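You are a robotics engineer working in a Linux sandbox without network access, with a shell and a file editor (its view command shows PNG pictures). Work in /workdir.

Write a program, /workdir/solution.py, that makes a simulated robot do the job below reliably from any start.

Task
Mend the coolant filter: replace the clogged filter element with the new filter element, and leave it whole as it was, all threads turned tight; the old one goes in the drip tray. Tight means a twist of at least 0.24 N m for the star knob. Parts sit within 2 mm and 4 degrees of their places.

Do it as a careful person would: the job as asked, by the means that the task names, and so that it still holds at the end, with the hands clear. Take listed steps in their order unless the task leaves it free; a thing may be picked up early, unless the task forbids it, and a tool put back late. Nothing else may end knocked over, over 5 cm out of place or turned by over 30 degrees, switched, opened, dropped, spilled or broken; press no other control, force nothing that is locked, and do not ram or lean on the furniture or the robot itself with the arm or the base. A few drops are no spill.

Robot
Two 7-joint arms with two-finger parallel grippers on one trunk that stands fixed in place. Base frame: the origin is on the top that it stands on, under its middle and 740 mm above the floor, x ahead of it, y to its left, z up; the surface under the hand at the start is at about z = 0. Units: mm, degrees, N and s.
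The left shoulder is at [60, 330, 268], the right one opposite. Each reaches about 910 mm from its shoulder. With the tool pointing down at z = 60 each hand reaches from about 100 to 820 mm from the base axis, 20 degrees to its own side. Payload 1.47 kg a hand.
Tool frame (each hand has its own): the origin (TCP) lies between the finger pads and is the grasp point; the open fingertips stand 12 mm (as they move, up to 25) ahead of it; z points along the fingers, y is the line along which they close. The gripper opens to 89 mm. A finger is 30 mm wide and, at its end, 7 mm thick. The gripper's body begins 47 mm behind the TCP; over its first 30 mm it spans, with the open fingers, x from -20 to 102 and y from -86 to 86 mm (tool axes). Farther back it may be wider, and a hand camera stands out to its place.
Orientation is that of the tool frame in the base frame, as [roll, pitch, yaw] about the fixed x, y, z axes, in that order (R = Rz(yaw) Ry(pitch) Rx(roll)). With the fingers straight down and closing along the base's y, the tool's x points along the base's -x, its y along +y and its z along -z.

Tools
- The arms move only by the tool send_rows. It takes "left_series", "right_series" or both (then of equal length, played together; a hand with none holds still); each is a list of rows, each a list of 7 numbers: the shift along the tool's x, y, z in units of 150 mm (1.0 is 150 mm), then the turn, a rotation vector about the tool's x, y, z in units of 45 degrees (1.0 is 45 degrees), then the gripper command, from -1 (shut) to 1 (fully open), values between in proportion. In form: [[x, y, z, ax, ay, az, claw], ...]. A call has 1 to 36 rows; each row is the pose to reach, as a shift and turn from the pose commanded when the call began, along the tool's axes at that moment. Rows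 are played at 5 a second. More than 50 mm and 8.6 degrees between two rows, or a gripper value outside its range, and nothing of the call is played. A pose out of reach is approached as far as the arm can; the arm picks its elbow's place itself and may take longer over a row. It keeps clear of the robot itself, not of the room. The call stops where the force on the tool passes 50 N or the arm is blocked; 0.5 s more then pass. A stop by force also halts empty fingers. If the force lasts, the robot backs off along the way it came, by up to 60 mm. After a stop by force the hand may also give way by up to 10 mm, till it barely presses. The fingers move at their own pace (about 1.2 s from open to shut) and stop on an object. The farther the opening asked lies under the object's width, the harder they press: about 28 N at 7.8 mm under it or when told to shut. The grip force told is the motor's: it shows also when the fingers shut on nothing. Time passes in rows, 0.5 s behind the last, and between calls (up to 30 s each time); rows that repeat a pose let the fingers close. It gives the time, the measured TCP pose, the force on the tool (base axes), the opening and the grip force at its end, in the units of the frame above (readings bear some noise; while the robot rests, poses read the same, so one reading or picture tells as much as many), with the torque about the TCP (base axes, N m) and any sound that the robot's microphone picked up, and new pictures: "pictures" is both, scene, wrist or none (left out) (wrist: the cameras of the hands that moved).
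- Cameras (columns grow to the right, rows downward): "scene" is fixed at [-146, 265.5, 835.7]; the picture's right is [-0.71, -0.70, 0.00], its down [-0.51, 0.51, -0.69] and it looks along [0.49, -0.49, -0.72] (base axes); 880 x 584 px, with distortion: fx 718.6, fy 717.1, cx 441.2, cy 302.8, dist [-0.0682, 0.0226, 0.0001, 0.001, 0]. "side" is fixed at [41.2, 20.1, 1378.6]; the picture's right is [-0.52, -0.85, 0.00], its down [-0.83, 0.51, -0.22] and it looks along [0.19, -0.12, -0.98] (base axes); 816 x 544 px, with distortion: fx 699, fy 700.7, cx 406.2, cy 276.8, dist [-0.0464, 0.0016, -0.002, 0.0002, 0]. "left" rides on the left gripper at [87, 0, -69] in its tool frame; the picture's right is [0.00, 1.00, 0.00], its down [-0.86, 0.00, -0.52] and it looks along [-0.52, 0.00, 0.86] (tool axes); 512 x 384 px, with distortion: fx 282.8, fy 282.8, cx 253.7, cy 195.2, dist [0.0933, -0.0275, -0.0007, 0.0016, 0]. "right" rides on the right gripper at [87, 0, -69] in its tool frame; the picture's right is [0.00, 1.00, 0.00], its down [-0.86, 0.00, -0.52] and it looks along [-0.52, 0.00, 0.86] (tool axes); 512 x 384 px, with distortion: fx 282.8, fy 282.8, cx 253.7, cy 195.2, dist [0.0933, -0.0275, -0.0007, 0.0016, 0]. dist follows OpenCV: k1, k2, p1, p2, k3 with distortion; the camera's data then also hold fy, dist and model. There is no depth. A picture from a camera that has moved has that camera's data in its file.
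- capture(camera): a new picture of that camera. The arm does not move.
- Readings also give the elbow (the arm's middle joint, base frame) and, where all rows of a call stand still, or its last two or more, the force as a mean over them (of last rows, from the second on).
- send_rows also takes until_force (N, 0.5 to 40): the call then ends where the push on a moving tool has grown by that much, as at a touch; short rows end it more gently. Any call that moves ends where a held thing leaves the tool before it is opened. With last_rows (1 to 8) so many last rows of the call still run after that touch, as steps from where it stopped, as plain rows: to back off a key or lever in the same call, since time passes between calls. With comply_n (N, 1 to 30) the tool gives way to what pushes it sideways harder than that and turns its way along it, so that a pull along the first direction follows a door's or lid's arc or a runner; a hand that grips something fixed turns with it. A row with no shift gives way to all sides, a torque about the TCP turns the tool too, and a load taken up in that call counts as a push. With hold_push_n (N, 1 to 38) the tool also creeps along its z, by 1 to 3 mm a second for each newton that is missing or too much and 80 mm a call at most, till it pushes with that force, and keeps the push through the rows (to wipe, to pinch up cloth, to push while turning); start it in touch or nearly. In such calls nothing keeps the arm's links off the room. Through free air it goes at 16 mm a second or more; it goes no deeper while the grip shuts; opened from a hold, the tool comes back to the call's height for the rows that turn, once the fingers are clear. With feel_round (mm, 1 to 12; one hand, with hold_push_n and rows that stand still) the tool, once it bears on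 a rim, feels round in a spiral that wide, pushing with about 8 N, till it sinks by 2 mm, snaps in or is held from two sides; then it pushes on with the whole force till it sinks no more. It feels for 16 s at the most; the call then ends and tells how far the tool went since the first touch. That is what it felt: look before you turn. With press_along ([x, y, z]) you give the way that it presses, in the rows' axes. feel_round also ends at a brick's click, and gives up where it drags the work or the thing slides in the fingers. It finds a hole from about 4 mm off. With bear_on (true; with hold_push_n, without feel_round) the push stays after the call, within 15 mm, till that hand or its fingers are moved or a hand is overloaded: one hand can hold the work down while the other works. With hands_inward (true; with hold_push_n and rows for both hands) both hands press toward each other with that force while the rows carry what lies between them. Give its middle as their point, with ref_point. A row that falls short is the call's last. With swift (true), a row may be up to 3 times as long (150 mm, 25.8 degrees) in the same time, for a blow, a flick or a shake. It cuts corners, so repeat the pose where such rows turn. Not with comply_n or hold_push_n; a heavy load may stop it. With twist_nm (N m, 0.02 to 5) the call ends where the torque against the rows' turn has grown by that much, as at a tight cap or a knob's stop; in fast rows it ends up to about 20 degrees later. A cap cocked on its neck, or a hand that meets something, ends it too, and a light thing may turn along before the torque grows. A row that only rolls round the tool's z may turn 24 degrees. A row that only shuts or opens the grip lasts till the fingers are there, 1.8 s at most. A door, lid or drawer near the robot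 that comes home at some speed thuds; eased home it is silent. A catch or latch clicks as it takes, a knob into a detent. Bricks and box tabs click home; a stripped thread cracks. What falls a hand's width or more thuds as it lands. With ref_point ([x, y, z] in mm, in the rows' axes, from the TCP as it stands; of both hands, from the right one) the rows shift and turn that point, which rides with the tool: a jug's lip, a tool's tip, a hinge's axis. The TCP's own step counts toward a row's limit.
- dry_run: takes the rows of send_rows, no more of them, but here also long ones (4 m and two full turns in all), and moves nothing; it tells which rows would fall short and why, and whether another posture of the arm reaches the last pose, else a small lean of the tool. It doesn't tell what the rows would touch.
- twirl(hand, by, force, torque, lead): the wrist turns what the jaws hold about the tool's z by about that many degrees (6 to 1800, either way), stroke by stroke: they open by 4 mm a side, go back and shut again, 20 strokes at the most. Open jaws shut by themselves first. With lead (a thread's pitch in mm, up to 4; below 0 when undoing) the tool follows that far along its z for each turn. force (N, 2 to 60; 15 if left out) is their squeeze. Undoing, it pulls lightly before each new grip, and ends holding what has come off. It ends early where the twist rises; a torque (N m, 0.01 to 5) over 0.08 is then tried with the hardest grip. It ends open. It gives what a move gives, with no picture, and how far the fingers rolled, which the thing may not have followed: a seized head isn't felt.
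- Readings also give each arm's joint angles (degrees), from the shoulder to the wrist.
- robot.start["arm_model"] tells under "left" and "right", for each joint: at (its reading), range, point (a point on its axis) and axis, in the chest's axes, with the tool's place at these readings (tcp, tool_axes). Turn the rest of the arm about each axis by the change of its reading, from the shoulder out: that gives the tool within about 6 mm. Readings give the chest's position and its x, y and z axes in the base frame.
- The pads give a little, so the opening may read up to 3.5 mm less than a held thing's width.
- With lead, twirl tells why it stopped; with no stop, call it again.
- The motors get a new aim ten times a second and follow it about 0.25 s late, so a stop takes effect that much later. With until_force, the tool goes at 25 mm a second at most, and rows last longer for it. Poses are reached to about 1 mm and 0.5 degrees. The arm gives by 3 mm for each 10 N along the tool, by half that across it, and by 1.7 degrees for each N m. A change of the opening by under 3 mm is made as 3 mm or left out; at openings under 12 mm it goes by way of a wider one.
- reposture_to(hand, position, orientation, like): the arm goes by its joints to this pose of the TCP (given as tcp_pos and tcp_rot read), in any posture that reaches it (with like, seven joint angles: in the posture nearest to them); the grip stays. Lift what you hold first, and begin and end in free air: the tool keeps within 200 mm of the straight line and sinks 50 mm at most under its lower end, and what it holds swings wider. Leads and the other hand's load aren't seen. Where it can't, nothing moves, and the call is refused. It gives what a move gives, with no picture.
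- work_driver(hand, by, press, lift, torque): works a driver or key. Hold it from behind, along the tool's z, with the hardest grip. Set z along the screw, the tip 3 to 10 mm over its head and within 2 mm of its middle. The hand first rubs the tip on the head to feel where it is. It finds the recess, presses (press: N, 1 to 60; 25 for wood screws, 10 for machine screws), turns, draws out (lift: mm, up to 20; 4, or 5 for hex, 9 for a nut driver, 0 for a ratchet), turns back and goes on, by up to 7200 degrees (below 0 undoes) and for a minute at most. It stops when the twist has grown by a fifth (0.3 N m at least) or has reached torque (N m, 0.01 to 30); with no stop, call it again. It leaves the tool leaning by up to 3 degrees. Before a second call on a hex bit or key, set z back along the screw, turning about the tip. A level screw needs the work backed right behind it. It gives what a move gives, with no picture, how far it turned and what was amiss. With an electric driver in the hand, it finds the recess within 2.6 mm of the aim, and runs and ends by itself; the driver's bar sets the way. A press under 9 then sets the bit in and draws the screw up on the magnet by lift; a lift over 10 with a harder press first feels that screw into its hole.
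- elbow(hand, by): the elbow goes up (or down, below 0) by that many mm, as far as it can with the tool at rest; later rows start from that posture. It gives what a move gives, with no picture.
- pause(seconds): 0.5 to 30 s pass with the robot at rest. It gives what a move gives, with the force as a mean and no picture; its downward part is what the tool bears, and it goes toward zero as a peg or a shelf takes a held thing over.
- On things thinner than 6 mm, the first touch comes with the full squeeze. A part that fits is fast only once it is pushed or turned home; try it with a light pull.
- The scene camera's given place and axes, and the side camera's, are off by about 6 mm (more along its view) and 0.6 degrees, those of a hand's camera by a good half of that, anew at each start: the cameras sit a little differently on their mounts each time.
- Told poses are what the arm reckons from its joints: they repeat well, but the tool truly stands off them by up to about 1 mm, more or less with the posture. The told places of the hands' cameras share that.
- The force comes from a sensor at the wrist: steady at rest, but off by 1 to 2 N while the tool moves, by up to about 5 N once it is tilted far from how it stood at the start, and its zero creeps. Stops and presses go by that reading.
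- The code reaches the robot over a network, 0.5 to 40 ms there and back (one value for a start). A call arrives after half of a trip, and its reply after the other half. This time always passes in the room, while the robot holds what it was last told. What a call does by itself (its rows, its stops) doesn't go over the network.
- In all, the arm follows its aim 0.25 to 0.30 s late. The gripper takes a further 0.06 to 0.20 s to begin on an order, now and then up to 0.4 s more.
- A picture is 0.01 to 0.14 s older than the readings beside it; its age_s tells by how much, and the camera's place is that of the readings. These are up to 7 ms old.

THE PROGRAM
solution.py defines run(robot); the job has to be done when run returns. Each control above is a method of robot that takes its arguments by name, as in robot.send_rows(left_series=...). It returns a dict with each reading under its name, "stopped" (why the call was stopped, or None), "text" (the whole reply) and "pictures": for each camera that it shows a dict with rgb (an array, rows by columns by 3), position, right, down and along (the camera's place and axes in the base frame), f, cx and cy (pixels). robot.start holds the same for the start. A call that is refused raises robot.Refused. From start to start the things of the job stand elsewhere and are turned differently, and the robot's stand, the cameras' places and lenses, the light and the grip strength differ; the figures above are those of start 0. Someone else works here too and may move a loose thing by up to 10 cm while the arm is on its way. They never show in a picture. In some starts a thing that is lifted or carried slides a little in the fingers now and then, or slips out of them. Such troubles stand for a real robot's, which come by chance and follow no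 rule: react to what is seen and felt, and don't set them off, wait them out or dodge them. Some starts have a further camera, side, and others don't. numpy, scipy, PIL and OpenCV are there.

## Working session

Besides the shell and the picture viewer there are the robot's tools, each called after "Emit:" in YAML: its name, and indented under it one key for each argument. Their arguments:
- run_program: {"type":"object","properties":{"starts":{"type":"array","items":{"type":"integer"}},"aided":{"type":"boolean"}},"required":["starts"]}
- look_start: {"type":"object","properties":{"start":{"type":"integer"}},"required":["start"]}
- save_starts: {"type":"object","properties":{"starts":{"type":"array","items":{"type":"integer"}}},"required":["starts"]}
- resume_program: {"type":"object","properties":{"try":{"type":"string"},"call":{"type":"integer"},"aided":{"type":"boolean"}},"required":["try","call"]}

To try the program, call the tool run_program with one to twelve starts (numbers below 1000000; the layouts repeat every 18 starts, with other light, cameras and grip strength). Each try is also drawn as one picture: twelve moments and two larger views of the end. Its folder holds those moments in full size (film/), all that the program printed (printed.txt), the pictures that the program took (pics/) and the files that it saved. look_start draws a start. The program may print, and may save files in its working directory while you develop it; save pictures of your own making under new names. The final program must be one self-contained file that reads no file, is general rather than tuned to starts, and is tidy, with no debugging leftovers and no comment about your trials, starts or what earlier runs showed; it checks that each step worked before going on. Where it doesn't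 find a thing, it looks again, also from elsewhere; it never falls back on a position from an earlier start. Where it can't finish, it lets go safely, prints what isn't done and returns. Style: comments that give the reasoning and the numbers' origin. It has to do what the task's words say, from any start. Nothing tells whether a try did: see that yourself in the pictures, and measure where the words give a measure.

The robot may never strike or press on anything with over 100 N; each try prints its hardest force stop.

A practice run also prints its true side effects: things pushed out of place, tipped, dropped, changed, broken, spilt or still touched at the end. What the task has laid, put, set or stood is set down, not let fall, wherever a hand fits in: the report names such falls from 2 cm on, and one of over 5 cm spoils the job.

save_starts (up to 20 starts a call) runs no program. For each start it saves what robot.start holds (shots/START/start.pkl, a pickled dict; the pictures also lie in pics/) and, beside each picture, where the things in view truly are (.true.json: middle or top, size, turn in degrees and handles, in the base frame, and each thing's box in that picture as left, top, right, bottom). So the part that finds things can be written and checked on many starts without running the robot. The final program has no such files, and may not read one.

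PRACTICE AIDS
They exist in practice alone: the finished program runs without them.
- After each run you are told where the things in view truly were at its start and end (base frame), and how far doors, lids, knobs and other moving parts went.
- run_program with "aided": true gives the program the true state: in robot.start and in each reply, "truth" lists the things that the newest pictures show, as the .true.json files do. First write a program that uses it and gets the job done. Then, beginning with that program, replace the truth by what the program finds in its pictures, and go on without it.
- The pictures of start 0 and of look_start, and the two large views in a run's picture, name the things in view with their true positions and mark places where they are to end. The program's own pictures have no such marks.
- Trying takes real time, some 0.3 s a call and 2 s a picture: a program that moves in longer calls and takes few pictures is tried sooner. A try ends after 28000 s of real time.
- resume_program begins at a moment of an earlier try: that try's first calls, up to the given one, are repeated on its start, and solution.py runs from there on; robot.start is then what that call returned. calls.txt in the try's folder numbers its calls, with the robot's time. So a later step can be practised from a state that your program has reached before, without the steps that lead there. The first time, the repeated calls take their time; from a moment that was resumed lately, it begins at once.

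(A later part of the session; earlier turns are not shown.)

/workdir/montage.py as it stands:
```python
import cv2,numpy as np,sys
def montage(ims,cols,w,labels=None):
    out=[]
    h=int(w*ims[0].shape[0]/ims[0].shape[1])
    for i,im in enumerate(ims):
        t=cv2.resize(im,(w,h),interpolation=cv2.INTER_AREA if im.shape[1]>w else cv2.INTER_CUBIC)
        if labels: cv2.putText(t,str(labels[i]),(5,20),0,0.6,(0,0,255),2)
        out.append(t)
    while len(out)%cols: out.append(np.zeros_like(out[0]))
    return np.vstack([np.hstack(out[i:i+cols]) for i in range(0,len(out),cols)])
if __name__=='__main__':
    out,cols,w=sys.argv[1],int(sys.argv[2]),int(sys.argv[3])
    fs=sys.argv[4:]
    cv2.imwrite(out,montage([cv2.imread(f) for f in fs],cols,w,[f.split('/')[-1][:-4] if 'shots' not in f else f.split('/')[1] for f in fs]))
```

```bash
cd /workdir && sed -n 1,330p src/50_job.py
```

```text
# --------------------------------------------------------------------- the job

class Job:
    def __init__(self, robot):
        self.robot = robot
        readings = dict(robot.start)
        self.arm, self.idle = Arm(robot, "right", readings), Arm(robot, "left", readings)
        self.room = Room([self.arm, self.idle])
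        self.places = self.room.places
        self.mount = np.zeros(6)
        self.cruise = None      # the height from which the hand has gone straight down, if it has
        self.rolled = 0.0       # how far the knob has been turned
        self.tight = False

    # ---- flying

    def fly(self, tools, costs=0.0, rise=0.0, aim=None):
        """Travel to rise mm over the best of these tool places, and give that place."""
        tool, q = self.room.choose(self.arm, tools, costs, rise, aim)
        self.cruise = None
        self.room.travel(self.arm, q)
        self.cruise = self.arm.tool.pos[2]
        return tool

    def ascend(self, most=np.inf):
        """Go straight up to where the hand came from."""
        tool = self.arm.tool
        if self.cruise and self.cruise > tool.pos[2] + 1:
            if self.arm.move(tool.raised(min(self.cruise - tool.pos[2], most)), pace=12):
                raise Trouble("the hand was held back on its way up")

    def clear_idle_arm(self):
        """Put the left arm where the right one won't meet it over the filter."""
        idle, room = self.idle, self.room
        goal = room.filter.xy if room.filter else (self.arm.base + idle.base) / 2 + [170, 50]
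        tools = [Place(at(idle.base + reach * unit(azimuth), z), downward(azimuth + yaw))
                 for azimuth, reach, z, yaw in product(range(-90, 136, 15), (260, 340, 420), (400, 540), (0, 120))]
        q, reached = idle.solve(tools, [idle.seed(tool, 0) for tool in tools])
        centres, radii = idle.body(q)
        needed = np.array([at(goal + (self.arm.base - goal) * back, z) for back in (0, 0.2) for z in range(200, 601, 100)])
        clear = (np.linalg.norm(centres[:, :, None] - needed, axis=-1).min(2) - radii).min(1)
        gap, score = room.judge(idle, q)
        # The right wrist needs 120 mm round its axis; only beyond that do the walls decide.
        score += 15 * np.minimum(clear, 120) + np.minimum(clear, 200)
        for i in np.argsort(np.where(reached & (gap > 0), -score, np.inf))[:4]:
            try:
                return room.travel(idle, q[i])
            except NoRoom:
                continue

    # ---- looking

    def masked(self, picture, arm):
        """A hand camera's view, without the fingers and what they hold."""
        view, half, tip = View(picture, self.mount), arm.opening / 2, fingertip(arm.opening)
        for side in (-1, 1):
            finger = [[x, side * (half + out), tip - back] for x in (-16, 16)
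                      for out, back in ((-0.5, -1), (9, -1), (-0.5, 60), (40, 60))]
            view.hide(arm.tool.outward(np.array(finger)))
        if arm.load:
            part, held = arm.load
            view.hide((arm.tool * held).outward(drum(part.radius + 3, -10, part.height)))
        return view

    def look(self):
        self.arm.send([np.zeros(6)], pictures="wrist")
        return self.masked(self.arm.readings["pictures"]["right"], self.arm)

    def look_from(self, tools, costs=0.0):
        """Yield the view from the best of these tool places, if the arm gets there well clear of any wall."""
        try:
            _, q = self.room.choose(self.arm, tools, costs)
            centres, radii = self.arm.body(q[None])
            if (self.room.wall_gap(centres) - radii).min() < -50:
                return
            self.cruise = None
            self.room.travel(self.arm, q)
        except NoRoom:
            return
        yield self.look()

    def circle(self, xy, height, sides, aside=0.0):
        """Yield views of a point from several sides, with the TCP this high and this far toward that side."""
        azimuth = bearing(xy - self.arm.base)
        shifts = np.array(list(product((0, 40, 80), (0, 50), (-20, 0, 20))))
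        for side in sides:
            tools = [Place(at(xy - back * unit(azimuth) + aside * unit(azimuth + side + yaw), height + up),
                           downward(azimuth + side + yaw)) for back, up, yaw in shifts]
            yield from self.look_from(tools, np.abs(shifts) @ [0.2, 0.2, 0.1])

    def lookouts(self):
        """Take the hand camera round the bench, high over everything, and yield its views."""
        between = (self.arm.base + self.idle.base) / 2
        for shift, yaw in product(([280, -120], [280, 80], [330, -300]), (180, 90, 270, 0)):
            yield from self.look_from([Place(at(between + shift, 370), downward(yaw + d)) for d in (-20, 0, 20)])

    def on_bench(self, view, point):
        """Could a loose thing be at this point, or is it a drawing on the leaflet or a piece of the filter?"""
        sight = np.linspace(view.camera.pos, point, 60)
        if self.room.leaflet and leaflet_gap(self.room.leaflet, sight).min() < 0:
            return False
        return not within(self.room.filter, BASE_PLATE, point)

    def note_filter(self, place):
        self.room.filter = place
        for part in (OLD, PLATE, HOUSING, COLLAR, KNOB):
            self.places[part] = standing(place.xy, part.seat)

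    def note_tray(self, views):
        """Look for the tray in these views; True if it is there."""
        match, place = find_tray(views, self.on_bench)
        if match > 0.5:
            self.room.tray = place
            self.room.known.append(place.outward(TRAY))
        return match > 0.5

    def measure(self, view, part, guess, spread):
        """An upright part's place from its outline, sought within about spread mm of a guess; None if it isn't there."""
        def place(x):
            return standing(x[:2], guess.pos[2], x[2])

        start = np.r_[guess.xy, guess.yaw]
        if part is KNOB and spread > 5:
            start[2] = max(range(0, 60, 5), key=lambda yaw: view.match(place([*guess.xy, yaw]).outward(part.mark), "dark"))
        x, share = fit(lambda x: [(view, part.mark, place(x), part.colour)], start,
                       np.array([spread, spread, 15 if part is KNOB else 0.01]), (10, 5, 2))
        return place(x) if share > 0.4 else None

    def spot(self, view, part):
        """Update a loose, upright part's place if the view shows it there or up to 14 cm off; True if it does."""
        def allowed(view, point):
            others = [place.xy for other, place in self.places.items() if other is not part]
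            return (np.linalg.norm(point[:2] - self.places[part].xy) < 140 and self.on_bench(view, point)
                    and not within(self.room.tray, TRAY, point) and cdist([point[:2]], others).min() > 25)

        for match, xy in sightings([view], part.mark, part.colour, 0, allowed)[:3]:
            place = match > 0.45 and self.measure(view, part, standing(xy), 10)
            if place and view.match(place.outward(part.mark), part.colour)[0] > 0.55:
                self.places[part] = place
                return True
        return False

    def handy(self, part):
        """Does a part stand upright on the open bench?"""
        return self.places[part].upright and self.places[part].pos[2] == 0

    def refresh(self, view):
        """Someone may have moved the loose parts: update their places, and give those that were seen."""
        return [part for part in list(self.places) if self.handy(part) and self.spot(view, part)]

    def survey(self):
        """Find the leaflet, the filter, the new element and the tray to within some 25 mm."""
        room, arms = self.room, {"left": self.idle, "right": self.arm}
        views = [self.masked(picture, arms[name]) if name in arms else View(picture)
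                 for name, picture in self.robot.start["pictures"].items()]
        lookouts = self.lookouts()
        while True:
            room.leaflet = room.leaflet or find_leaflet(views)
            if room.leaflet:
                room.known.append(room.leaflet.outward(LEAFLET))
            housings = sightings(views, HOUSING.mark, "blue", HOUSING.seat, self.on_bench)
            if not room.filter and housings and housings[0][0] > 0.35:
                self.note_filter(standing(housings[0][1]))
            elements = sightings(views, NEW.mark, "green", 0, self.on_bench)
            if elements and elements[0][0] > 0.5:
                self.places[NEW] = standing(elements[0][1])
            found = {"leaflet": room.leaflet, "filter": room.filter, "tray": self.note_tray(views), NEW.name: NEW in self.places}
            if len(views) == len(self.robot.start["pictures"]):
                self.clear_idle_arm()
            if all(found.values()):
                return
            views.append(next(lookouts, None))
            if views[-1] is None:
                raise Trouble("not found: " + ", ".join(name for name in found if not found[name]))

    def calibrate(self):
        """Find the filter's axis and the hand camera's true place on its mount.

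        Seen from several sides the filter stays put while the mount's error
        turns with the hand, so one fit tells the two apart.
        """
        room = self.room
        views = list(self.circle(room.filter.xy, 330, (-100, 0, 100)))
        near = sightings(views, HOUSING.mark, "blue", HOUSING.seat, lambda _, p: np.linalg.norm(p[:2] - room.filter.xy) < 60)
        if near and near[0][0] > 0.25:
            self.note_filter(standing(near[0][1]))
        views += self.circle(room.filter.xy, 215, (130, 45, -45, -130))
        if len(views) < 3:
            raise Trouble("the filter could not be viewed from enough sides")

        def scene(x, pieces):
            for view in views:
                view.remount(x[3:])
            return [(view, shape, standing(x[:2], z, x[2]), colour) for view in views for shape, z, colour in pieces]

        # The mount is off by about 3 mm and 0.35 degrees.
        spread = np.array([20, 20, 10, 3, 3, 3, 0.35, 0.35, 0.35])
        pieces = [(HOUSING.mark, HOUSING.seat, "blue")]
        x, _ = fit(lambda x: scene(x, pieces), np.r_[room.filter.xy, np.zeros(7)], spread, (24, 12, 6))
        x[2] = max(range(0, 180, 5), key=lambda yaw: sum(
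            view.match(standing(x[:2], 0, yaw).outward(BASE_PLATE), "slate")[0] for view in views))
        pieces.append((BASE_PLATE, 0, "slate"))
        x, share = fit(lambda x: scene(x, pieces), np.r_[x[:3], np.zeros(6)], spread, first=x)
        if share < 0.4:
            raise Trouble("the filter's outline is not clear")
        self.mount = x[3:]
        self.note_filter(standing(x[:2], 0, x[2]))
        room.square_off()
        self.places[KNOB] = self.measure(views[-1], KNOB, self.places[KNOB], 6) or self.places[KNOB]
        for view in views:
            self.refresh(view)

    def bare(self, view, part):
        """Hide in a view all that is known and might pass for a lost part, or stand in front of it."""
        room = self.room
        for other, place in self.places.items():
            view.hide(place.outward(drum(other.radius + 2, -1, other.height + 1)))
        for (x, y), rounding, top in FIXTURE[1:]:
            view.hide(room.filter.outward(np.r_[drum(rounding, 6, top) + [x, y, 0], drum(rounding, 6, top) - [x, y, 0]]))
        view.hide(room.leaflet.outward(LEAFLET))
        if part is PLATE:
            view.hide(room.tray.outward(TRAY * 1.1))
        view.discount(room.filter.outward(BASE_PLATE))
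        return view

    def seen_on_rod(self, views, part):
        """Note a part's place if it is on the rod.  A stuck part stands 15 mm or more over its seat."""
        z = height_on_rod(views, part, self.room.filter.xy)
        if z is not None:
            self.places[part] = standing(self.room.filter.xy, part.seat if z < part.seat + 8 and part is not KNOB else z)
        return z is not None

    def locate(self, part):
        """Seek a lost part: on the rod, round the place where the hand lost it, then all over the bench."""
        arm, room, tried = self.arm, self.room, []
        near = arm.tool.xy
        # Up there the hand is clear of the part, however it lies.
        arm.move(arm.tool.raised(max(150 - arm.tool.pos[2], 0)))
        if np.linalg.norm(near - room.filter.xy) < 40 and self.seen_on_rod(list(self.circle(room.filter.xy, 215, (-45, 45))), part):
            return

        def allowed(_, point):
            return room.wall_gap(point) > -60 and all(np.linalg.norm(point[:2] - xy) > 25 for xy in tried)

        for view in chain(self.circle(near, 300, (0, 120, -120)), self.lookouts()):
            for match, xy in sightings([self.bare(view, part)], part.solid, part.colour, 0, allowed)[:1]:
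                if match < 0.2:
                    continue
                tried.append(xy)
                views = [self.bare(close, part) for close in self.circle(xy, 140, (-130, -45, 45, 130), 50)]
                match, place = find_pose(views, part, xy, room.floor)
                if match > 0.6:
                    middle = place.outward(part.middle)
                    self.places[part] = standing(middle) if place.tilt < 10 and not room.floor(middle) else place
                    return
        raise Trouble(f"the {part.name} is nowhere to be seen")

    # ---- taking

    def grasps(self, part, place):
        """Tool places for gripping a part, however it lies, and their costs.  The fingers close level, across its axis."""
        axis, low = place.rot[:, 2], place.outward(part.solid)[:, 2].min()
        # In a tight place they may come askew: they turn the part as they close.
        yaws = [(bearing(axis) + side + skew, 2 * abs(skew)) for side in (0, 180) for skew in (0, -15, 15, -30, 30)]
        if abs(axis[2]) > 0.98:
            yaws = [(place.yaw + yaw, 0) for yaw in range(0, 360, 60 if part is KNOB and place.upright else 20)]
        # The pads' middle, 12 mm ahead of the TCP, takes a fallen part by its widest piece.
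        pads = place.outward(np.array([0, 0, part.grip - 12]) if place.tilt < 40 else part.pieces[0].mean(0))
        tools, costs = [], []
        for lean, (yaw, cost) in product(range(-40, 41, 10), yaws):
            rot = downward(yaw, lean)
            tool = Place(pads - 12 * rot[:, 2], rot)
            tools.append(tool.raised(max(low + 1.8 - tool.outward(finger_corners(part.width))[:, 2].min(), 0)))
            # The less the tool has to lean to stand the part up, the better; most of all toward its camera.
            later = upright_lean(part, axis @ rot)
            costs.append(cost + abs(lean) + 2 * abs(later) + 3 * max(later - 25, 0) + 5 * max(-later - 80 - part.rights / 2, 0))
        return tools, np.array(costs)

    def open_for(self, part):
        """Some 10 mm of room on either side of the grip, or of the whole part if it may lie anyhow."""
        upright = part in self.places and self.places[part].upright
        self.arm.set_fingers(max(part.width + 20, 2 * part.radius + (6 if upright else 20)))

    def reach_for(self, part):
        """Bring the open fingers round a part."""
        arm, place = self.arm, self.places[part]
        self.open_for(part)
        rise = ROD_TOP + 25 - place.pos[2] if self.room.on_rod(part) else 90
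        grasp = place.inverse() * self.fly(*self.grasps(part, place), max(rise, 35), place.outward(part.middle)[:2])
        if self.handy(part):
            if part not in self.refresh(self.look()):
                raise Lost(f"the {part.name} is not where it was")
            seen = self.places[part]
            if np.linalg.norm(seen.xy - place.xy) > 15 or (part is KNOB and abs(wrap(seen.yaw - place.yaw, 60)) > 10):
                raise Trouble(f"the {part.name} has been moved")
            place = Place(seen.pos, place.rot)
        # The last look is taken with the fingertips 8 mm over the part.
        over = place.outward(part.solid)[:, 2].max() + 8 - (place * grasp).outward(finger_corners(arm.opening))[:, 2].min()
        arm.move((place * grasp).raised(over), pace=20)
        seen = place.upright and self.measure(self.look(), part, place, 3)
        if seen and np.linalg.norm(seen.xy - place.xy) < 6:
            place = standing(seen.xy, place.pos[2], place.yaw + wrap(seen.yaw - place.yaw, 60))
            arm.move((place * grasp).raised(over - 4))
        if arm.move(place * grasp, pace=4, until_force=6):
            raise Lost(f"the fingers met something on their way to the {part.name}")
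        self.places[part] = place

    def pick(self, part):
        """Take a part from where it is, on the rod or on the bench, and lift it clear."""
        arm, on_rod = self.arm, self.room.on_rod(part)
        self.reach_for(part)
        if part is KNOB and on_rod:
            self.unscrew()
        arm.set_fingers(0)
        width = part.width if self.places[part].tilt < 40 else 2 * part.radius
        # The pads give by up to 3.5 mm, and the knob's star is 5 mm wider across its points.
        if not -3.5 < arm.opening - width < (6 if part is KNOB else 3.5):
            raise Lost(f"the fingers did not close on the {part.name}")
        arm.load, arm.gripped = (part, arm.tool.inverse() * self.places.pop(part)), arm.opening
        self.ascend(np.inf if on_rod else 45)

    # ---- putting

    def bring_over(self, spots, costs, leans, rise, step=20):
        """Carry the load to rise mm over the best of these spots; gives the tool's place for setting it there.

        leans are counted from the lean that stands it upright, and cost 3 a degree.
        """
        part, held = self.arm.load
        tools, totals = [], []
```

```bash
cd /workdir && sed -n 331,700p src/50_job.py; cat dev/debug.py; cat dev/brief.sh
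```

```text
        for lean, yaw in product(leans, range(0, 360, step)):
            tool = Place(np.zeros(3), downward(yaw, upright_lean(part, held.rot[:, 2]) + lean))
            place = tool * held
            # Under a steep lean a finger may be lower than the load.
            low = min(place.outward(part.solid)[:, 2].min(), tool.outward(finger_corners(self.arm.opening))[:, 2].min() - 1)
            tools += [Place(spot - at(place.outward(part.middle), low), tool.rot) for spot in spots]
            totals += [cost + 3 * abs(lean) for cost in costs]
        return self.fly(tools, np.array(totals), rise, spots[0][:2])

    def lower(self, tool, clear=12):
        """Go down till the load bears, slowly from clear mm over the tool's place on; gives how far over it that is.

        A part may have slid down in the fingers, so the whole way is felt.
        """
        arm = self.arm
        if arm.tool.pos[2] > tool.pos[2] + clear + 3:
            arm.move(tool.raised(clear), pace=5, until_force=6)
        # The light touch may be mere noise or a rub; the firmer one settles that.
        for force in (3, 6):
            arm.move(tool.raised(-6), pace=1.5, until_force=force)
            over = arm.tool.pos[2] - tool.pos[2]
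            if over < 1.5:
                break
        return over

    def let_go(self):
        """Open the hand and go up; gives the place at which the load was left, had it not slid."""
        arm, (part, held) = self.arm, self.arm.load
        place = arm.tool * held
        arm.load = None
        arm.set_fingers(max(arm.opening + 20, 2 * part.radius + 6))
        self.ascend()
        return place

    def free_spots(self, part):
        """Up to 12 patches of bench, 40 mm apart, with room for a part and the hand round it; and their costs."""
        room = self.room
        xy = np.reshape(np.mgrid[100:700:10, -600:600:10], (2, -1)).T
        points = np.c_[xy, np.zeros(len(xy))]
        reach = np.linalg.norm(xy - self.arm.base, axis=1)
        free = np.minimum(room.gap(points, self.arm), room.wall_gap(points) + 10) - part.radius
        for z in range(100, 601, 100):
            free = np.minimum(free, room.gap(points + [0, 0, z], self.arm) - (50 if z == 100 else 70))
        # Near the filter the carries are short.
        costs = 0.12 * np.linalg.norm(xy - room.filter.xy, axis=1) + 0.2 * np.maximum(340 - reach, 0)
        costs -= np.minimum(free, 60) + 0.2 * np.minimum(free, 100)
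        best = []
        for i in np.argsort(costs):
            if len(best) < 12 and free[i] > 25 and 260 < reach[i] < 620 and not within(room.tray, TRAY, points[i]):
                if all(np.linalg.norm(xy[i] - other) >= 40 for other in xy[best]):
                    best.append(i)
        if not best:
            raise NoRoom(f"no room for the {part.name}")
        return points[best], costs[best]

    def park(self):
        """Set the load on a free patch of the bench: upright, or as much nearer to that as the hand can lean."""
        arm, (part, held) = self.arm, self.arm.load
        upright, now = upright_lean(part, held.rot[:, 2]), bearing(-arm.tool.rot[2, [2, 0]])
        spots, costs = self.free_spots(part)
        for tilt in (*(-np.sign(upright) * np.array([0, part.rights / 2, part.rights, 90])), now - upright):
            # Beyond these leans the wrist or the camera would be in the bench.
            if -80 <= upright + tilt <= 45:
                try:
                    tool = self.bring_over(spots, costs, [tilt], 45 + 0.7 * abs(upright + tilt), 30)
                    break
                except NoRoom:
                    continue
        else:
            raise NoRoom(f"no room for the {part.name}")
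        self.refresh(self.look())
        if self.room.gap(at((tool * held).outward(part.middle), 0), arm) < part.radius + 15:
            raise Trouble("the patch is no longer free")
        over = self.lower(tool)
        if not -5 < over < 25:
            raise Trouble(f"the {part.name} did not meet the bench")
        place = self.let_go()
        if over > 2.5 or abs(upright) > 20 or place.tilt > 2:
            raise Lost(f"the {part.name} may not stand as it should")
        self.places[part] = standing(place.xy, 0, place.yaw)

    def discard(self):
        """Stand the load in the middle of the drip tray.  Far off, the arm has to lean it; let go, it rocks upright."""
        room = self.room
        for _ in range(4):
            aim = room.tray.xy
            tool = self.bring_over([at(aim, TRAY_FLOOR)], [0], (0, 10, -10, 20, -20), 90)
            if not any(self.note_tray([view]) for view in chain([self.look()], self.lookouts())):
                raise Trouble("the tray is nowhere to be seen")
            if self.cruise and np.linalg.norm(room.tray.xy - aim) < 12:
                break
        else:
            raise Trouble("the tray keeps moving")
        self.arm.move(tool.raised(50), pace=12)
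        if self.lower(tool) > 20:
            raise Trouble("the tray's floor was not reached")
        left = standing(self.let_go().xy, TRAY_FLOOR)
        self.places[OLD] = self.measure(self.look(), OLD, left, 10)
        if not self.places[OLD]:
            raise Lost("the clogged element is not where it was left")

    def thread(self):
        """Put the load over the rod and down to its seat."""
        arm, part = self.arm, self.arm.load[0]
        clear = ROD_TOP - part.seat
        tool = self.bring_over([at(self.room.filter.xy, part.seat)], [0], [0], clear + 25)
        over, before = self.lower(tool, clear + 10), np.inf
        # It may catch on the rod, the core tube or the spigot, each 15 mm or more over
        # its seat.  If it stays lower than that, it is home and has slid in the fingers.
        for _ in range(5):
            if over < 1.5 or before - 1 < over < 12:
                break
            arm.send([np.zeros(6)] * 2, hold_push_n=6, feel_round=4, press_along=(-arm.tool.rot[2]).tolist())
            tool = Place(at(arm.tool.xy, tool.pos[2]), tool.rot)
            before, over = over, self.lower(tool, clear)
        if over > 12:
            raise Trouble(f"the {part.name} does not go down")
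        self.let_go()
        if not self.seen_on_rod([self.look()], part):
            raise Lost(f"the {part.name} is not seen on the rod")

    # ---- the knob

    def twirl(self, way, **options):
        """Turn the knob by up to a full turn; gives the reason for a stop.  The elbow sags in this, and is put back."""
        arm = self.arm
        elbow = arm.reading("elbow")[2]
        stopped = arm.call("twirl", hand="right", by=360 * way, force=20, lead=PITCH * way, **options)
        self.rolled += abs(arm.readings["fingers rolled"])
        if not stopped and arm.reading("elbow")[2] < elbow - 10:
            arm.call("elbow", hand="right", by=elbow - arm.reading("elbow")[2])
        return stopped

    def unscrew(self):
        """Turn the knob till it comes off: 7 mm of thread are 5.6 turns."""
        self.rolled = 0
        for _ in range(9):
            if "come off" in str(self.twirl(-1)):
                tool = self.arm.tool
                self.places[KNOB] = standing(tool.xy, tool.pos[2] - KNOB.grip, tool.yaw)
                return
        raise Lost("the knob does not come off")

    def screw_on(self):
        """Set the knob on the rod's end, run it down and tighten it."""
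        arm = self.arm
        if self.lower(self.bring_over([at(self.room.filter.xy, ROD_TOP)], [0], [0], 30)) > 2.5:
            raise Trouble("the knob has slid in the fingers and might start askew")
        arm.load, self.rolled = None, 0
        stopped = any(self.twirl(1, torque=0.3) for _ in range(9))
        # Stiff before 4.5 turns, it is cross-threaded or bears on something that isn't home.
        if not stopped or self.rolled < 4.5 * 360:
            raise Lost("the knob did not run down its thread")
        self.tighten()
        self.open_for(KNOB)
        self.ascend()
        if not self.seen_on_rod([self.look()], KNOB):
            raise Lost("the knob is not seen on the rod")
        self.tight = True

    def tighten(self):
        """Go on in steps of 3 degrees, some 0.06 N m each, till the twist is well over the 0.24 N m asked.

        Single readings chatter by 0.25 N m, so a mean of six decides.
        """
        arm = self.arm
        arm.set_fingers(0)
        for _ in range(20):
            twists = []
            for step in (3, 0, 0, 0, 0, 0):
                arm.send([[0, 0, 0, 0, 0, step]])
                twists.append(arm.reading("torque")[2])
            if np.mean(twists) > 0.45:
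                return
        raise Lost("the knob does not get tight")

    # ---- the order of work

    def see_to(self, part, put, done):
        """Work on a part till it is done.  Each round starts from what is known, so a mishap just costs a round."""
        arm, troubles = self.arm, []
        for _ in range(30):
            try:
                if not arm.load and arm.asked == 0:
                    self.open_for(part)
                self.ascend()
                if arm.load:
                    self.park()     # and so get a fresh grip
                elif part not in self.places:
                    self.locate(part)
                elif done(part):
                    return
                else:
                    usable = self.handy(part) or self.room.on_rod(part)
                    self.pick(part)
                    if usable:
                        put()
            except Lost as trouble:
                troubles.append(str(trouble))
                self.places.pop(part, None)
            except Trouble as trouble:
                troubles.append(str(trouble))
                if troubles.count(troubles[-1]) == 3:
                    break
        raise Trouble(troubles[-1])

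    def work(self):
        """Do the job, yielding before each step what it is."""
        room = self.room
        yield "finding the things"
        self.survey()
        self.calibrate()
        for part in (KNOB, COLLAR, HOUSING, PLATE):
            yield f"taking the {part.name} off"
            self.see_to(part, self.park, lambda p: not room.on_rod(p))
        yield "putting the clogged element in the tray"
        self.see_to(OLD, self.discard, lambda p: within(room.tray, TRAY, self.places[p].outward(p.middle), -15))
        for part in (NEW, PLATE, HOUSING, COLLAR):
            yield f"fitting the {part.name}"
            self.see_to(part, self.thread, lambda p: room.on_rod(p) and self.places[p].pos[2] == p.seat)
        yield "screwing the star knob tight"
        self.see_to(KNOB, self.screw_on, lambda _: self.tight)

    def withdraw(self):
        """Leave the hand empty and well over the work."""
        arm = self.arm
        if arm.load:
            # Straight down onto whatever is there, rather than let it fall.
            arm.move(arm.tool.raised(-arm.tool.pos[2]), pace=3, until_force=5)
            self.let_go()
        if arm.asked == 0:
            arm.set_fingers(89)
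        arm.move(arm.tool.raised(max(260 - arm.tool.pos[2], 0)))


def run(robot):
    job, step = Job(robot), None
    try:
        for step in job.work():
            print(step.capitalize())
    except (Trouble, robot.Refused) as trouble:
        print(f"Not done: {step} and all that follows it, because {trouble}.")
    else:
        print("Done: the new element is in, the knob is tight and the clogged element is in the tray.")
    try:
        job.withdraw()
    except (Trouble, robot.Refused) as trouble:
        print(f"The hand could not withdraw: {trouble}.")


# ======== development logging only
import functools, traceback, time as _time
np.set_printoptions(precision=1, suppress=True, linewidth=200)
_G = {'depth': 0, 'job': None}
def _fmt(v):
    if isinstance(v, Part): return v.name.split()[-1].upper() if v not in (OLD, NEW) else ('OLD' if v is OLD else 'NEW')
    if isinstance(v, Place):
        return 'P(%.1f %.1f %.1f y%.0f t%.1f)' % (*v.pos, v.yaw, np.degrees(np.arccos(min(1, abs(v.rot[2, 2])))))
    if isinstance(v, (View, Arm)): return ''
    if isinstance(v, (float, np.floating)): return '%.2f' % v
    if isinstance(v, np.ndarray) and v.size > 4: return '..'
    if isinstance(v, (tuple, list)): return '(' + ' '.join(_fmt(x) for x in v[:4]) + ')' if len(v) < 7 else '..'
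    return str(v)[:90]
def _truth(only=None):
    r = _G['job'].arm.readings
    return ' '.join('%s%s/%s/%s' % (t['name'].replace('filter ', '')[:9], [int(c) for c in t['centre']], int(t['yaw']), t.get('tilt')) for t in r.get('truth', []) if 'centre' in t and 'leaf' not in t['name'] and (only is None or only(t)))
def _trace(cls, name, before=False, extra=None):
    if not hasattr(cls, name): return
    f = getattr(cls, name)
    @functools.wraps(f)
    def g(self, *a, **k):
        if isinstance(self, Job): _G['job'] = self
        pad = ' ' * _G['depth']
        if before: print(pad + '>', name, *[_fmt(x) for x in a], 'call', _G.get('n', 0))
        _G['depth'] += 1
        try: r = f(self, *a, **k)
        except Exception as e:
            print(pad + '!', name, type(e).__name__, str(e)[:150]); raise
        finally: _G['depth'] -= 1
        if not before or extra: print(pad + name, *[_fmt(x) for x in a], '=', _fmt(r), extra(self, r, a) if extra else '')
        return r
    setattr(cls, name, g)
_call = Arm.call
def _logged(self, control, **k):
    _G['n'] = _G.get('n', 0) + 1
    try: r = _call(self, control, **k)
    except self.robot.Refused as e:
        print('   REFUSED', control, str(e)[:200]); raise
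    if 'tw' in _G: _G['tw'].append(float(self.reading('torque')[2]))
    x = [l for l in self.readings['text'].split('\n') if not l.startswith(('left_', 'right_', 'chest', 'time_s', 'right joints', 'left joints', 'stopped', 'truth', 'head pan')) and 'picture' not in l]
    for t in self.readings.get('truth', []) if k.get('pictures') else []:
        if 'centre' in t and 'leaf' not in t['name']:
            old = _G.setdefault('seen', {}).get(t['name'])
            held = self.load and np.linalg.norm(self.tool.pos - t['centre']) < 60
            _G['seen'][t['name']] = None if held else np.array(t['centre'])
            if not held and (old is None or np.linalg.norm(old - t['centre']) > 3): print('      SEEN' if old is None else '      MOVED', t['name'], t['centre'], 'tilt', t.get('tilt'), old)
    if r or x or control == 'twirl' or control == 'elbow':
        print(' ' * _G['depth'] + '#%d' % _G['n'], control, 't%.0f' % self.readings['time_s'], _fmt(self.tool), 'op', self.opening, 'F', self.reading('wrist_force'), (r or '').replace('(right hand): the force on the tool changed by as much as was asked', 'TOUCH').split('; the commanded')[0][:150], str(x)[:200] if x else '', self.joints.round().astype(int) if control in ('twirl', 'elbow') else '')
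    return r
Arm.call = _logged
for n in ('pick', 'park', 'discard', 'thread', 'unscrew', 'screw_on', 'tighten'): _trace(Job, n, True)
_trace(Job, 'survey', True, lambda j, r, a: _fmt(j.room.filter) + _fmt(j.room.tray) + _fmt(j.places.get(NEW)) + _fmt(j.room.leaflet))
_trace(Job, 'calibrate', True, lambda j, r, a: _fmt(j.room.filter) + str(j.mount.round(2).tolist()) + _fmt(j.places[KNOB]))
_KEY = {KNOB: 'knob', COLLAR: 'collar', HOUSING: 'housing', PLATE: 'pressure', OLD: 'clogged', NEW: 'new'}
_trace(Job, 'locate', True, lambda j, r, a: _fmt(j.places[a[0]]) + ' mid %s az %.0f TRUE ' % (j.places[a[0]].outward(a[0].middle), bearing(j.places[a[0]].rot[:, 2])) + _truth(lambda t: _KEY[a[0]] in t['name']))
_trace(Job, 'reach_for', False, lambda j, r, a: _fmt(j.places[a[0]]) + ' q' + str(j.arm.joints.round().astype(int)) + ' lean %.0f' % bearing(-j.arm.tool.rot[2, [2, 0]]))
_trace(Job, 'bring_over', False, lambda j, r, a: ' q' + str(j.arm.joints.round().astype(int)))
_trace(Job, 'seen_on_rod', False, lambda j, r, a: _fmt(j.places.get(a[1])))
for n in ('lower', 'let_go'): _trace(Job, n)
_fp = find_pose
def find_pose(views, part, xy, floor):
    import pickle
    r = _fp(views, part, xy, floor); j = _G['job']
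    t = [t for t in j.arm.readings.get('truth', []) if _KEY[part] in t['name'] and 'centre' in t]
    _G['k'] = _G.get('k', 0) + 1
    pickle.dump(dict(views=[(dict(v.picture), v.hidden, v.darkness.astype(np.uint8)) for v in views], mount=j.mount, part=_fmt(part), xy=xy, truth=t, filter=(j.room.filter.pos, j.room.filter.rot), tray=(j.room.tray.pos, j.room.tray.rot)), open('pose%d.pkl' % _G['k'], 'wb'))
    print('   find_pose', _G['k'], len(views), 'views', xy, _fmt(r), ('holes %.2f %.2f' % tuple(hole_contrast(views, p) for p in (r[1], r[1] * Place(2 * part.middle, turn([0, 180, 0]))))) if part is HOUSING and r[1] else '')
    return r
_tg = Job.tighten
def _tighten(self):
    _G['tw'] = []
    try: _tg(self)
    finally: print('   twists', [round(float(np.mean(_G['tw'][i:i + 6])), 2) for i in range(1, len(_G['tw']), 6)], _G['tw'][-6:], 'op', self.arm.opening); del _G['tw']
Job.tighten = _tighten
_run = run
def run(robot):
    t = _time.process_time()
    try: _run(robot)
    except Exception: traceback.print_exc(); print(traceback.format_exc()[-1500:])
    print('cpu', round(_time.process_time() - t))
#!/bin/bash
# troubles of a run in brief
for d in "$@"; do f=$d/log.txt; [ -f $f ] || f=$d/printed.txt; echo "== $d"; grep -E "^ *(! [a-z_]+ |locate|   find_pose|   REFUSED|Not done|Traceback|INJ)|left the tool|force on the tool passed|blocked" $f | grep -vE "^! pick" | cut -c1-${W:-170} | head -${N:-30}; done
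```

```bash
cd /workdir && ls runs | tail -14; ls runs/020_start11; grep -n -A22 "> discard" runs/020_start11/printed.txt | cut -c1-220
```

```text
018_start17
019_start17
020_start10
020_start11
020_start12
020_start14
020_start15
020_start17
020_start2
020_start4
020_start5
020_start6
020_start8
020_start9
calls.txt
film
film.png
pics
pose1.pkl
pose2.pkl
printed.txt
solution.py
63:> discard call 106
64- bring_over ([ 373.3 -470.8    4. ]) (0) (0 10 -10 20) 90 = P(373.2 -470.6 64.0 y60 t0.0)  q[-22 -19  -2 149  -1  50 -84]
65-  #113 send_rows t335 P(373.7 -470.5 64.1 y60 t0.3) op 41.6 F [ 0.1 -0.1  0.4] stopped in row 11 TOUCH  
66- lower P(373.2 -470.6 64.0 y60 t0.0) = 0.06 
67- let_go = P(373.5 -470.7 4.1 y20 t0.2) 
68-      SEEN clogged filter element [381.0, -458.0, 32.0] tilt 0 None
69-      MOVED drip tray [365.0, -464.0, 15.0] tilt 0 [ 377. -464.   15.]
70-Fitting the new element
71-> pick NEW call 116
72- reach_for NEW = None P(218.2 -236.8 0.0 y-0 t0.0) q[ 24 -37   0 179  10  46  37] lean 10
73-> thread call 125
74- bring_over ([ 179.2 -110.8   36. ]) (0) (0) 117 = P(179.9 -109.9 95.9 y40 t9.7)  q[ 29 -40  25 149  17  78   3]
75-  #131 send_rows t366 P(179.8 -110.3 141.5 y40 t9.5) op 42.0 F [ 0.2  0.3 -0.6] stopped in row 5 TOUCH  
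76-  #132 send_rows t374 P(179.9 -110.0 95.7 y40 t9.6) op 42.0 F [ 0.  -0.7  0.1] stopped in row 33 TOUCH  
77- lower P(179.9 -109.9 95.9 y40 t9.7) 102 = -0.17 
78- let_go = P(179.2 -110.8 35.9 y60 t0.2) 
79-      MOVED new filter element [180.0, -110.0, 64.0] tilt 0 [ 220. -236.   28.]
80- seen_on_rod () NEW = True P(179.2 -110.8 36.0 y0 t0.0)
81-Fitting the pressure plate
82-> pick PLATE call 135
83-      SEEN pressure plate [291.0, 12.0, 7.0] tilt 0 None
84- reach_for PLATE = None P(290.7 11.0 0.0 y20 t0.0) q[ 51  11   4 141  -2  28 -63] lean 0
85-! pick Lost the pressure plate slipped out
```

```bash
cd /workdir && grep -n -B3 -A30 "Fitting the new" runs/020_start4/printed.txt | cut -c1-220; echo; grep -n -A14 "Fitting the new" runs/020_start10/printed.txt | cut -c1-220
```

```text
64- lower P(440.8 -237.7 64.2 y20 t0.2) = -0.27 
65- let_go = P(440.8 -236.2 3.8 y-41 t0.3) 
66-      SEEN clogged filter element [442.0, -237.0, 32.0] tilt 0 None
67:Fitting the new element
68-> pick NEW call 119
69-      MOVED new filter element [266.0, 66.0, 28.0] tilt 0 [337. 109.  28.]
70- reach_for NEW = None P(336.0 109.0 0.0 y-0 t0.0) q[ 57  23   1 117   0  40  -2] lean -0
71-! pick Lost the fingers did not close on the new element
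72-> locate NEW call 128
73-   find_pose 1 4 views [258.9  61.9] (0.83 P(267.7 65.4 -0.1 y-7 t2.5)) 
74-locate NEW = None P(266.5 65.5 0.0 y0 t0.0) mid [266.5  65.5  28. ] az 0 TRUE new eleme[266, 66, 28]/-144/0
75-> pick NEW call 139
76- reach_for NEW = None P(265.2 65.4 0.0 y0 t0.0) q[ 53  12   9 134  -3  34 -15] lean -0
77-> thread call 148
78- bring_over ([179.2 190.5  36. ]) (0) (0) 117 = P(179.6 190.4 95.9 y60 t0.4)  q[ 75  13   2 104  -1  63  18]
79-  #154 send_rows t409 P(179.8 189.7 141.5 y60 t0.5) op 42.0 F [ 0.7  0.1 -0.3] stopped in row 5 TOUCH  
80-  #155 send_rows t416 P(179.6 189.5 96.0 y60 t0.4) op 42.0 F [ 0.3 -0.2  0.5] stopped in row 33 TOUCH  
81- lower P(179.6 190.4 95.9 y60 t0.4) 102 = 0.13 
82- let_go = P(179.2 189.6 36.2 y-20 t0.1) 
83-      MOVED new filter element [180.0, 190.0, 64.0] tilt 0 [266.  66.  28.]
84- seen_on_rod () NEW = True P(179.2 190.5 36.0 y0 t0.0)
85-Fitting the pressure plate
86-> pick PLATE call 158
87- reach_for PLATE = None P(179.0 -68.8 0.0 y0 t0.0) q[  9 -16  65 165  35  26   1] lean -0
88-> thread call 167
89- bring_over ([179.2 190.5  92. ]) (0) (0) 61 = P(179.5 189.7 122.9 y60 t0.3)  q[ 75  14   2 107  -1  59  18]
90-  #172 send_rows t439 P(179.0 189.1 157.6 y60 t0.3) op 18.0 F [ 0.3 -0.2  0.4] stopped in row 10 TOUCH  
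91-  #173 send_rows t440 P(179.0 189.3 157.1 y60 t0.5) op 18.0 F [ 0.4  0.4 -0.3] stopped in row 4 TOUCH  
92- lower P(179.5 189.7 122.9 y60 t0.3) 46 = 34.20 
93- #174 send_rows t446 P(178.9 188.5 122.6 y60 t0.7) op 17.7 F [0.4 0.2 0.9] stopped in row 2 (right hand): it sank and bears again, or is held from two sides ['the right tool went since the first touch: [0.0, -1.1, -34
94-  #175 send_rows t446 P(178.9 188.4 122.6 y60 t0.7) op 17.7 F [0.5 0.2 0.7] stopped in row 2 TOUCH  
95- lower P(178.9 188.5 122.9 y60 t0.3) 36 = -0.30 
96- let_go = P(178.9 189.4 91.8 y21 t0.6) 
97-      MOVED pressure plate [180.0, 190.0, 99.0] tilt 0 [181. -69.   7.]

66:Fitting the new element
67-> pick NEW call 109
68-      MOVED new filter element [537.0, -199.0, 28.0] tilt 0 [ 523. -256.   28.]
69-  #115 send_rows t369 P(523.4 -256.1 76.1 y0 t0.3) op 62.1 F [-0.3 -0.2  0.1] stopped in row 5 TOUCH  
70- ! reach_for Lost the fingers met something on their way to the new element
71-! pick Lost the fingers met something on their way to the new element
72-> locate NEW call 116
73-   find_pose 1 4 views [ 533.8 -193.7] (0.91 P(540.2 -197.7 -0.2 y13 t2.0)) 
74-locate NEW = None P(539.3 -197.9 0.0 y0 t0.0) mid [ 539.3 -197.9   28. ] az 0 TRUE new eleme[538, -198, 28]/140/0
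75-> pick NEW call 127
76- reach_for NEW = None P(536.8 -197.9 0.0 y-0 t0.0) q[ 15  19   0 122   0  39  -5] lean 0
77-> thread call 136
78- bring_over ([ 347.5 -232.8   36. ]) (0) (0) 117 = P(347.2 -232.8 96.3 y20 t0.2)  q[ 19 -32   0 149   0  64  -2]
79-  #141 send_rows t414 P(347.1 -233.2 142.8 y20 t0.3) op 42.0 F [-0.3 -0.5 -0.5] stopped in row 4 TOUCH  
80-  #142 send_rows t418 P(346.5 -233.3 121.4 y20 t0.4) op 42.0 F [-1.4 -0.6 -1. ] stopped in row 17 TOUCH  
```

```bash
cd /workdir && ls runs/020_start11/pics | tr '\n' ' '; sed -n 104,120p runs/020_start11/calls.txt | cut -c1-200; cat dev/montage.py
```

```text
000_left.json 000_left.png 000_right.json 000_right.png 000_scene.json 000_scene.png 000_side.json 000_side.png 005_right.json 005_right.png 008_right.json 008_right.png 010_right.json 010_right.png 013_right.json 013_right.png 015_right.json 015_right.png 018_right.json 018_right.png 020_right.json 020_right.png 025_right.json 025_right.png 058_right.json 058_right.png 067_right.json 067_right.png 075_right.json 075_right.png 084_right.json 084_right.png 094_right.json 094_right.png 103_right.json 103_right.png 111_right.json 111_right.png 120_right.json 120_right.png 129_right.json 129_right.png 136_right.json 136_right.png 139_right.json 139_right.png 141_right.json 141_right.png 157_right.json 157_right.png 160_right.json 160_right.png 162_right.json 162_right.png 173_right.json 173_right.png 175_right.json 175_right.png 177_right.json 177_right.png 179_right.json 179_right.png 181_right.json 181_right.png 184_right.json 184_right.png 188_right.json 188_right.png 190_right.json 190_right.png 192_right.json 192_right.png 194_right.json 194_right.png 196_right.json 196_right.png 199_right.json 199_right.png 202_right.json 202_right.png 219_right.json 219_right.png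 222_right.json 222_right.png 224_right.json 224_right.png 238_right.json 238_right.png 241_right.json 241_right.png 243_right.json 243_right.png 259_right.json 259_right.png 262_right.json 262_right.png 264_right.json 264_right.png 321_right.json 321_right.png 104 318.8 s send_rows
105 320.6 s send_rows
106 323.3 s send_rows
107 324.9 s reposture_to
108 326.2 s reposture_to
109 328.2 s reposture_to
110 328.9 s send_rows
111 330.5 s send_rows
112 332.6 s send_rows
113 335.3 s send_rows
114 336.4 s send_rows
115 339.3 s send_rows
116 340.1 s send_rows
117 340.8 s send_rows
118 344.2 s reposture_to
119 345.0 s send_rows
120 346.4 s send_rowscat: dev/montage.py: No such file or directory
```

```bash
cd /workdir && ls . dev; python3 - <<'E'
from PIL import Image
a=[Image.open(f'runs/020_start11/pics/{n}_right.png') for n in ('111','120')]
m=Image.new('RGB',(1024,384))
for i,x in enumerate(a): m.paste(x,(512*i,0))
m.save('v/a.png')
E
cat runs/020_start11/pics/111_right.json | head -c 600
```

```text
.:
build.sh
dev
montage.py
old
pics
runs
shots
show.py
solution.py
src
start0
v

dev:
brief.sh
cam.py
common.py
debug.py
fake.py
fall.sh
lib0.py
ov.py
t_cal.py
t_cal2.py
t_coarse.py
t_col.py
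t_crop.py
t_crop2.py
t_f2.py
t_f3.py
t_plan.py
t_right.py
t_shape.py
t_shape2.py
t_shape3.py
t_sp2.py
t_spot.py
t_survey.py
vis.py
x1.py
x2.py
x3.py
x4.py
{"position": [333.4, 84.9, 145.4], "right": [0.8642, -0.5032, 0.0006], "down": [-0.4295, -0.737, 0.5218], "along": [-0.2621, -0.4512, -0.853], "f": 282.8, "cx": 253.7, "cy": 195.2, "fy": 282.8, "dist": [0.0933, -0.0275, -0.0007, 0.0016, 0], "model": "radial", "age_s": 0.082}
```

View /workdir/v/a.png

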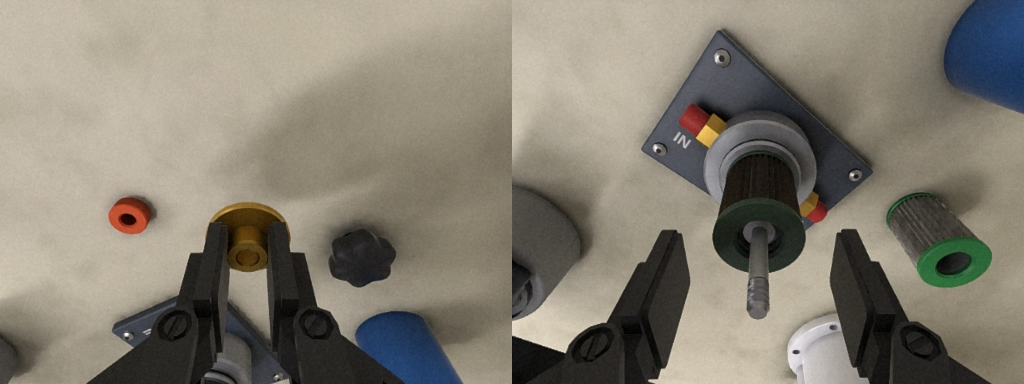

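```bash
cd /workdir && python3 - <<'E'
from PIL import Image
a=[Image.open(f'runs/020_start11/pics/{n}_right.png') for n in ('129','136')]
m=Image.new('RGB',(1024,384))
for i,x in enumerate(a): m.paste(x,(512*i,0))
m.save('v/a.png')
E
```

```text
(no output)
```

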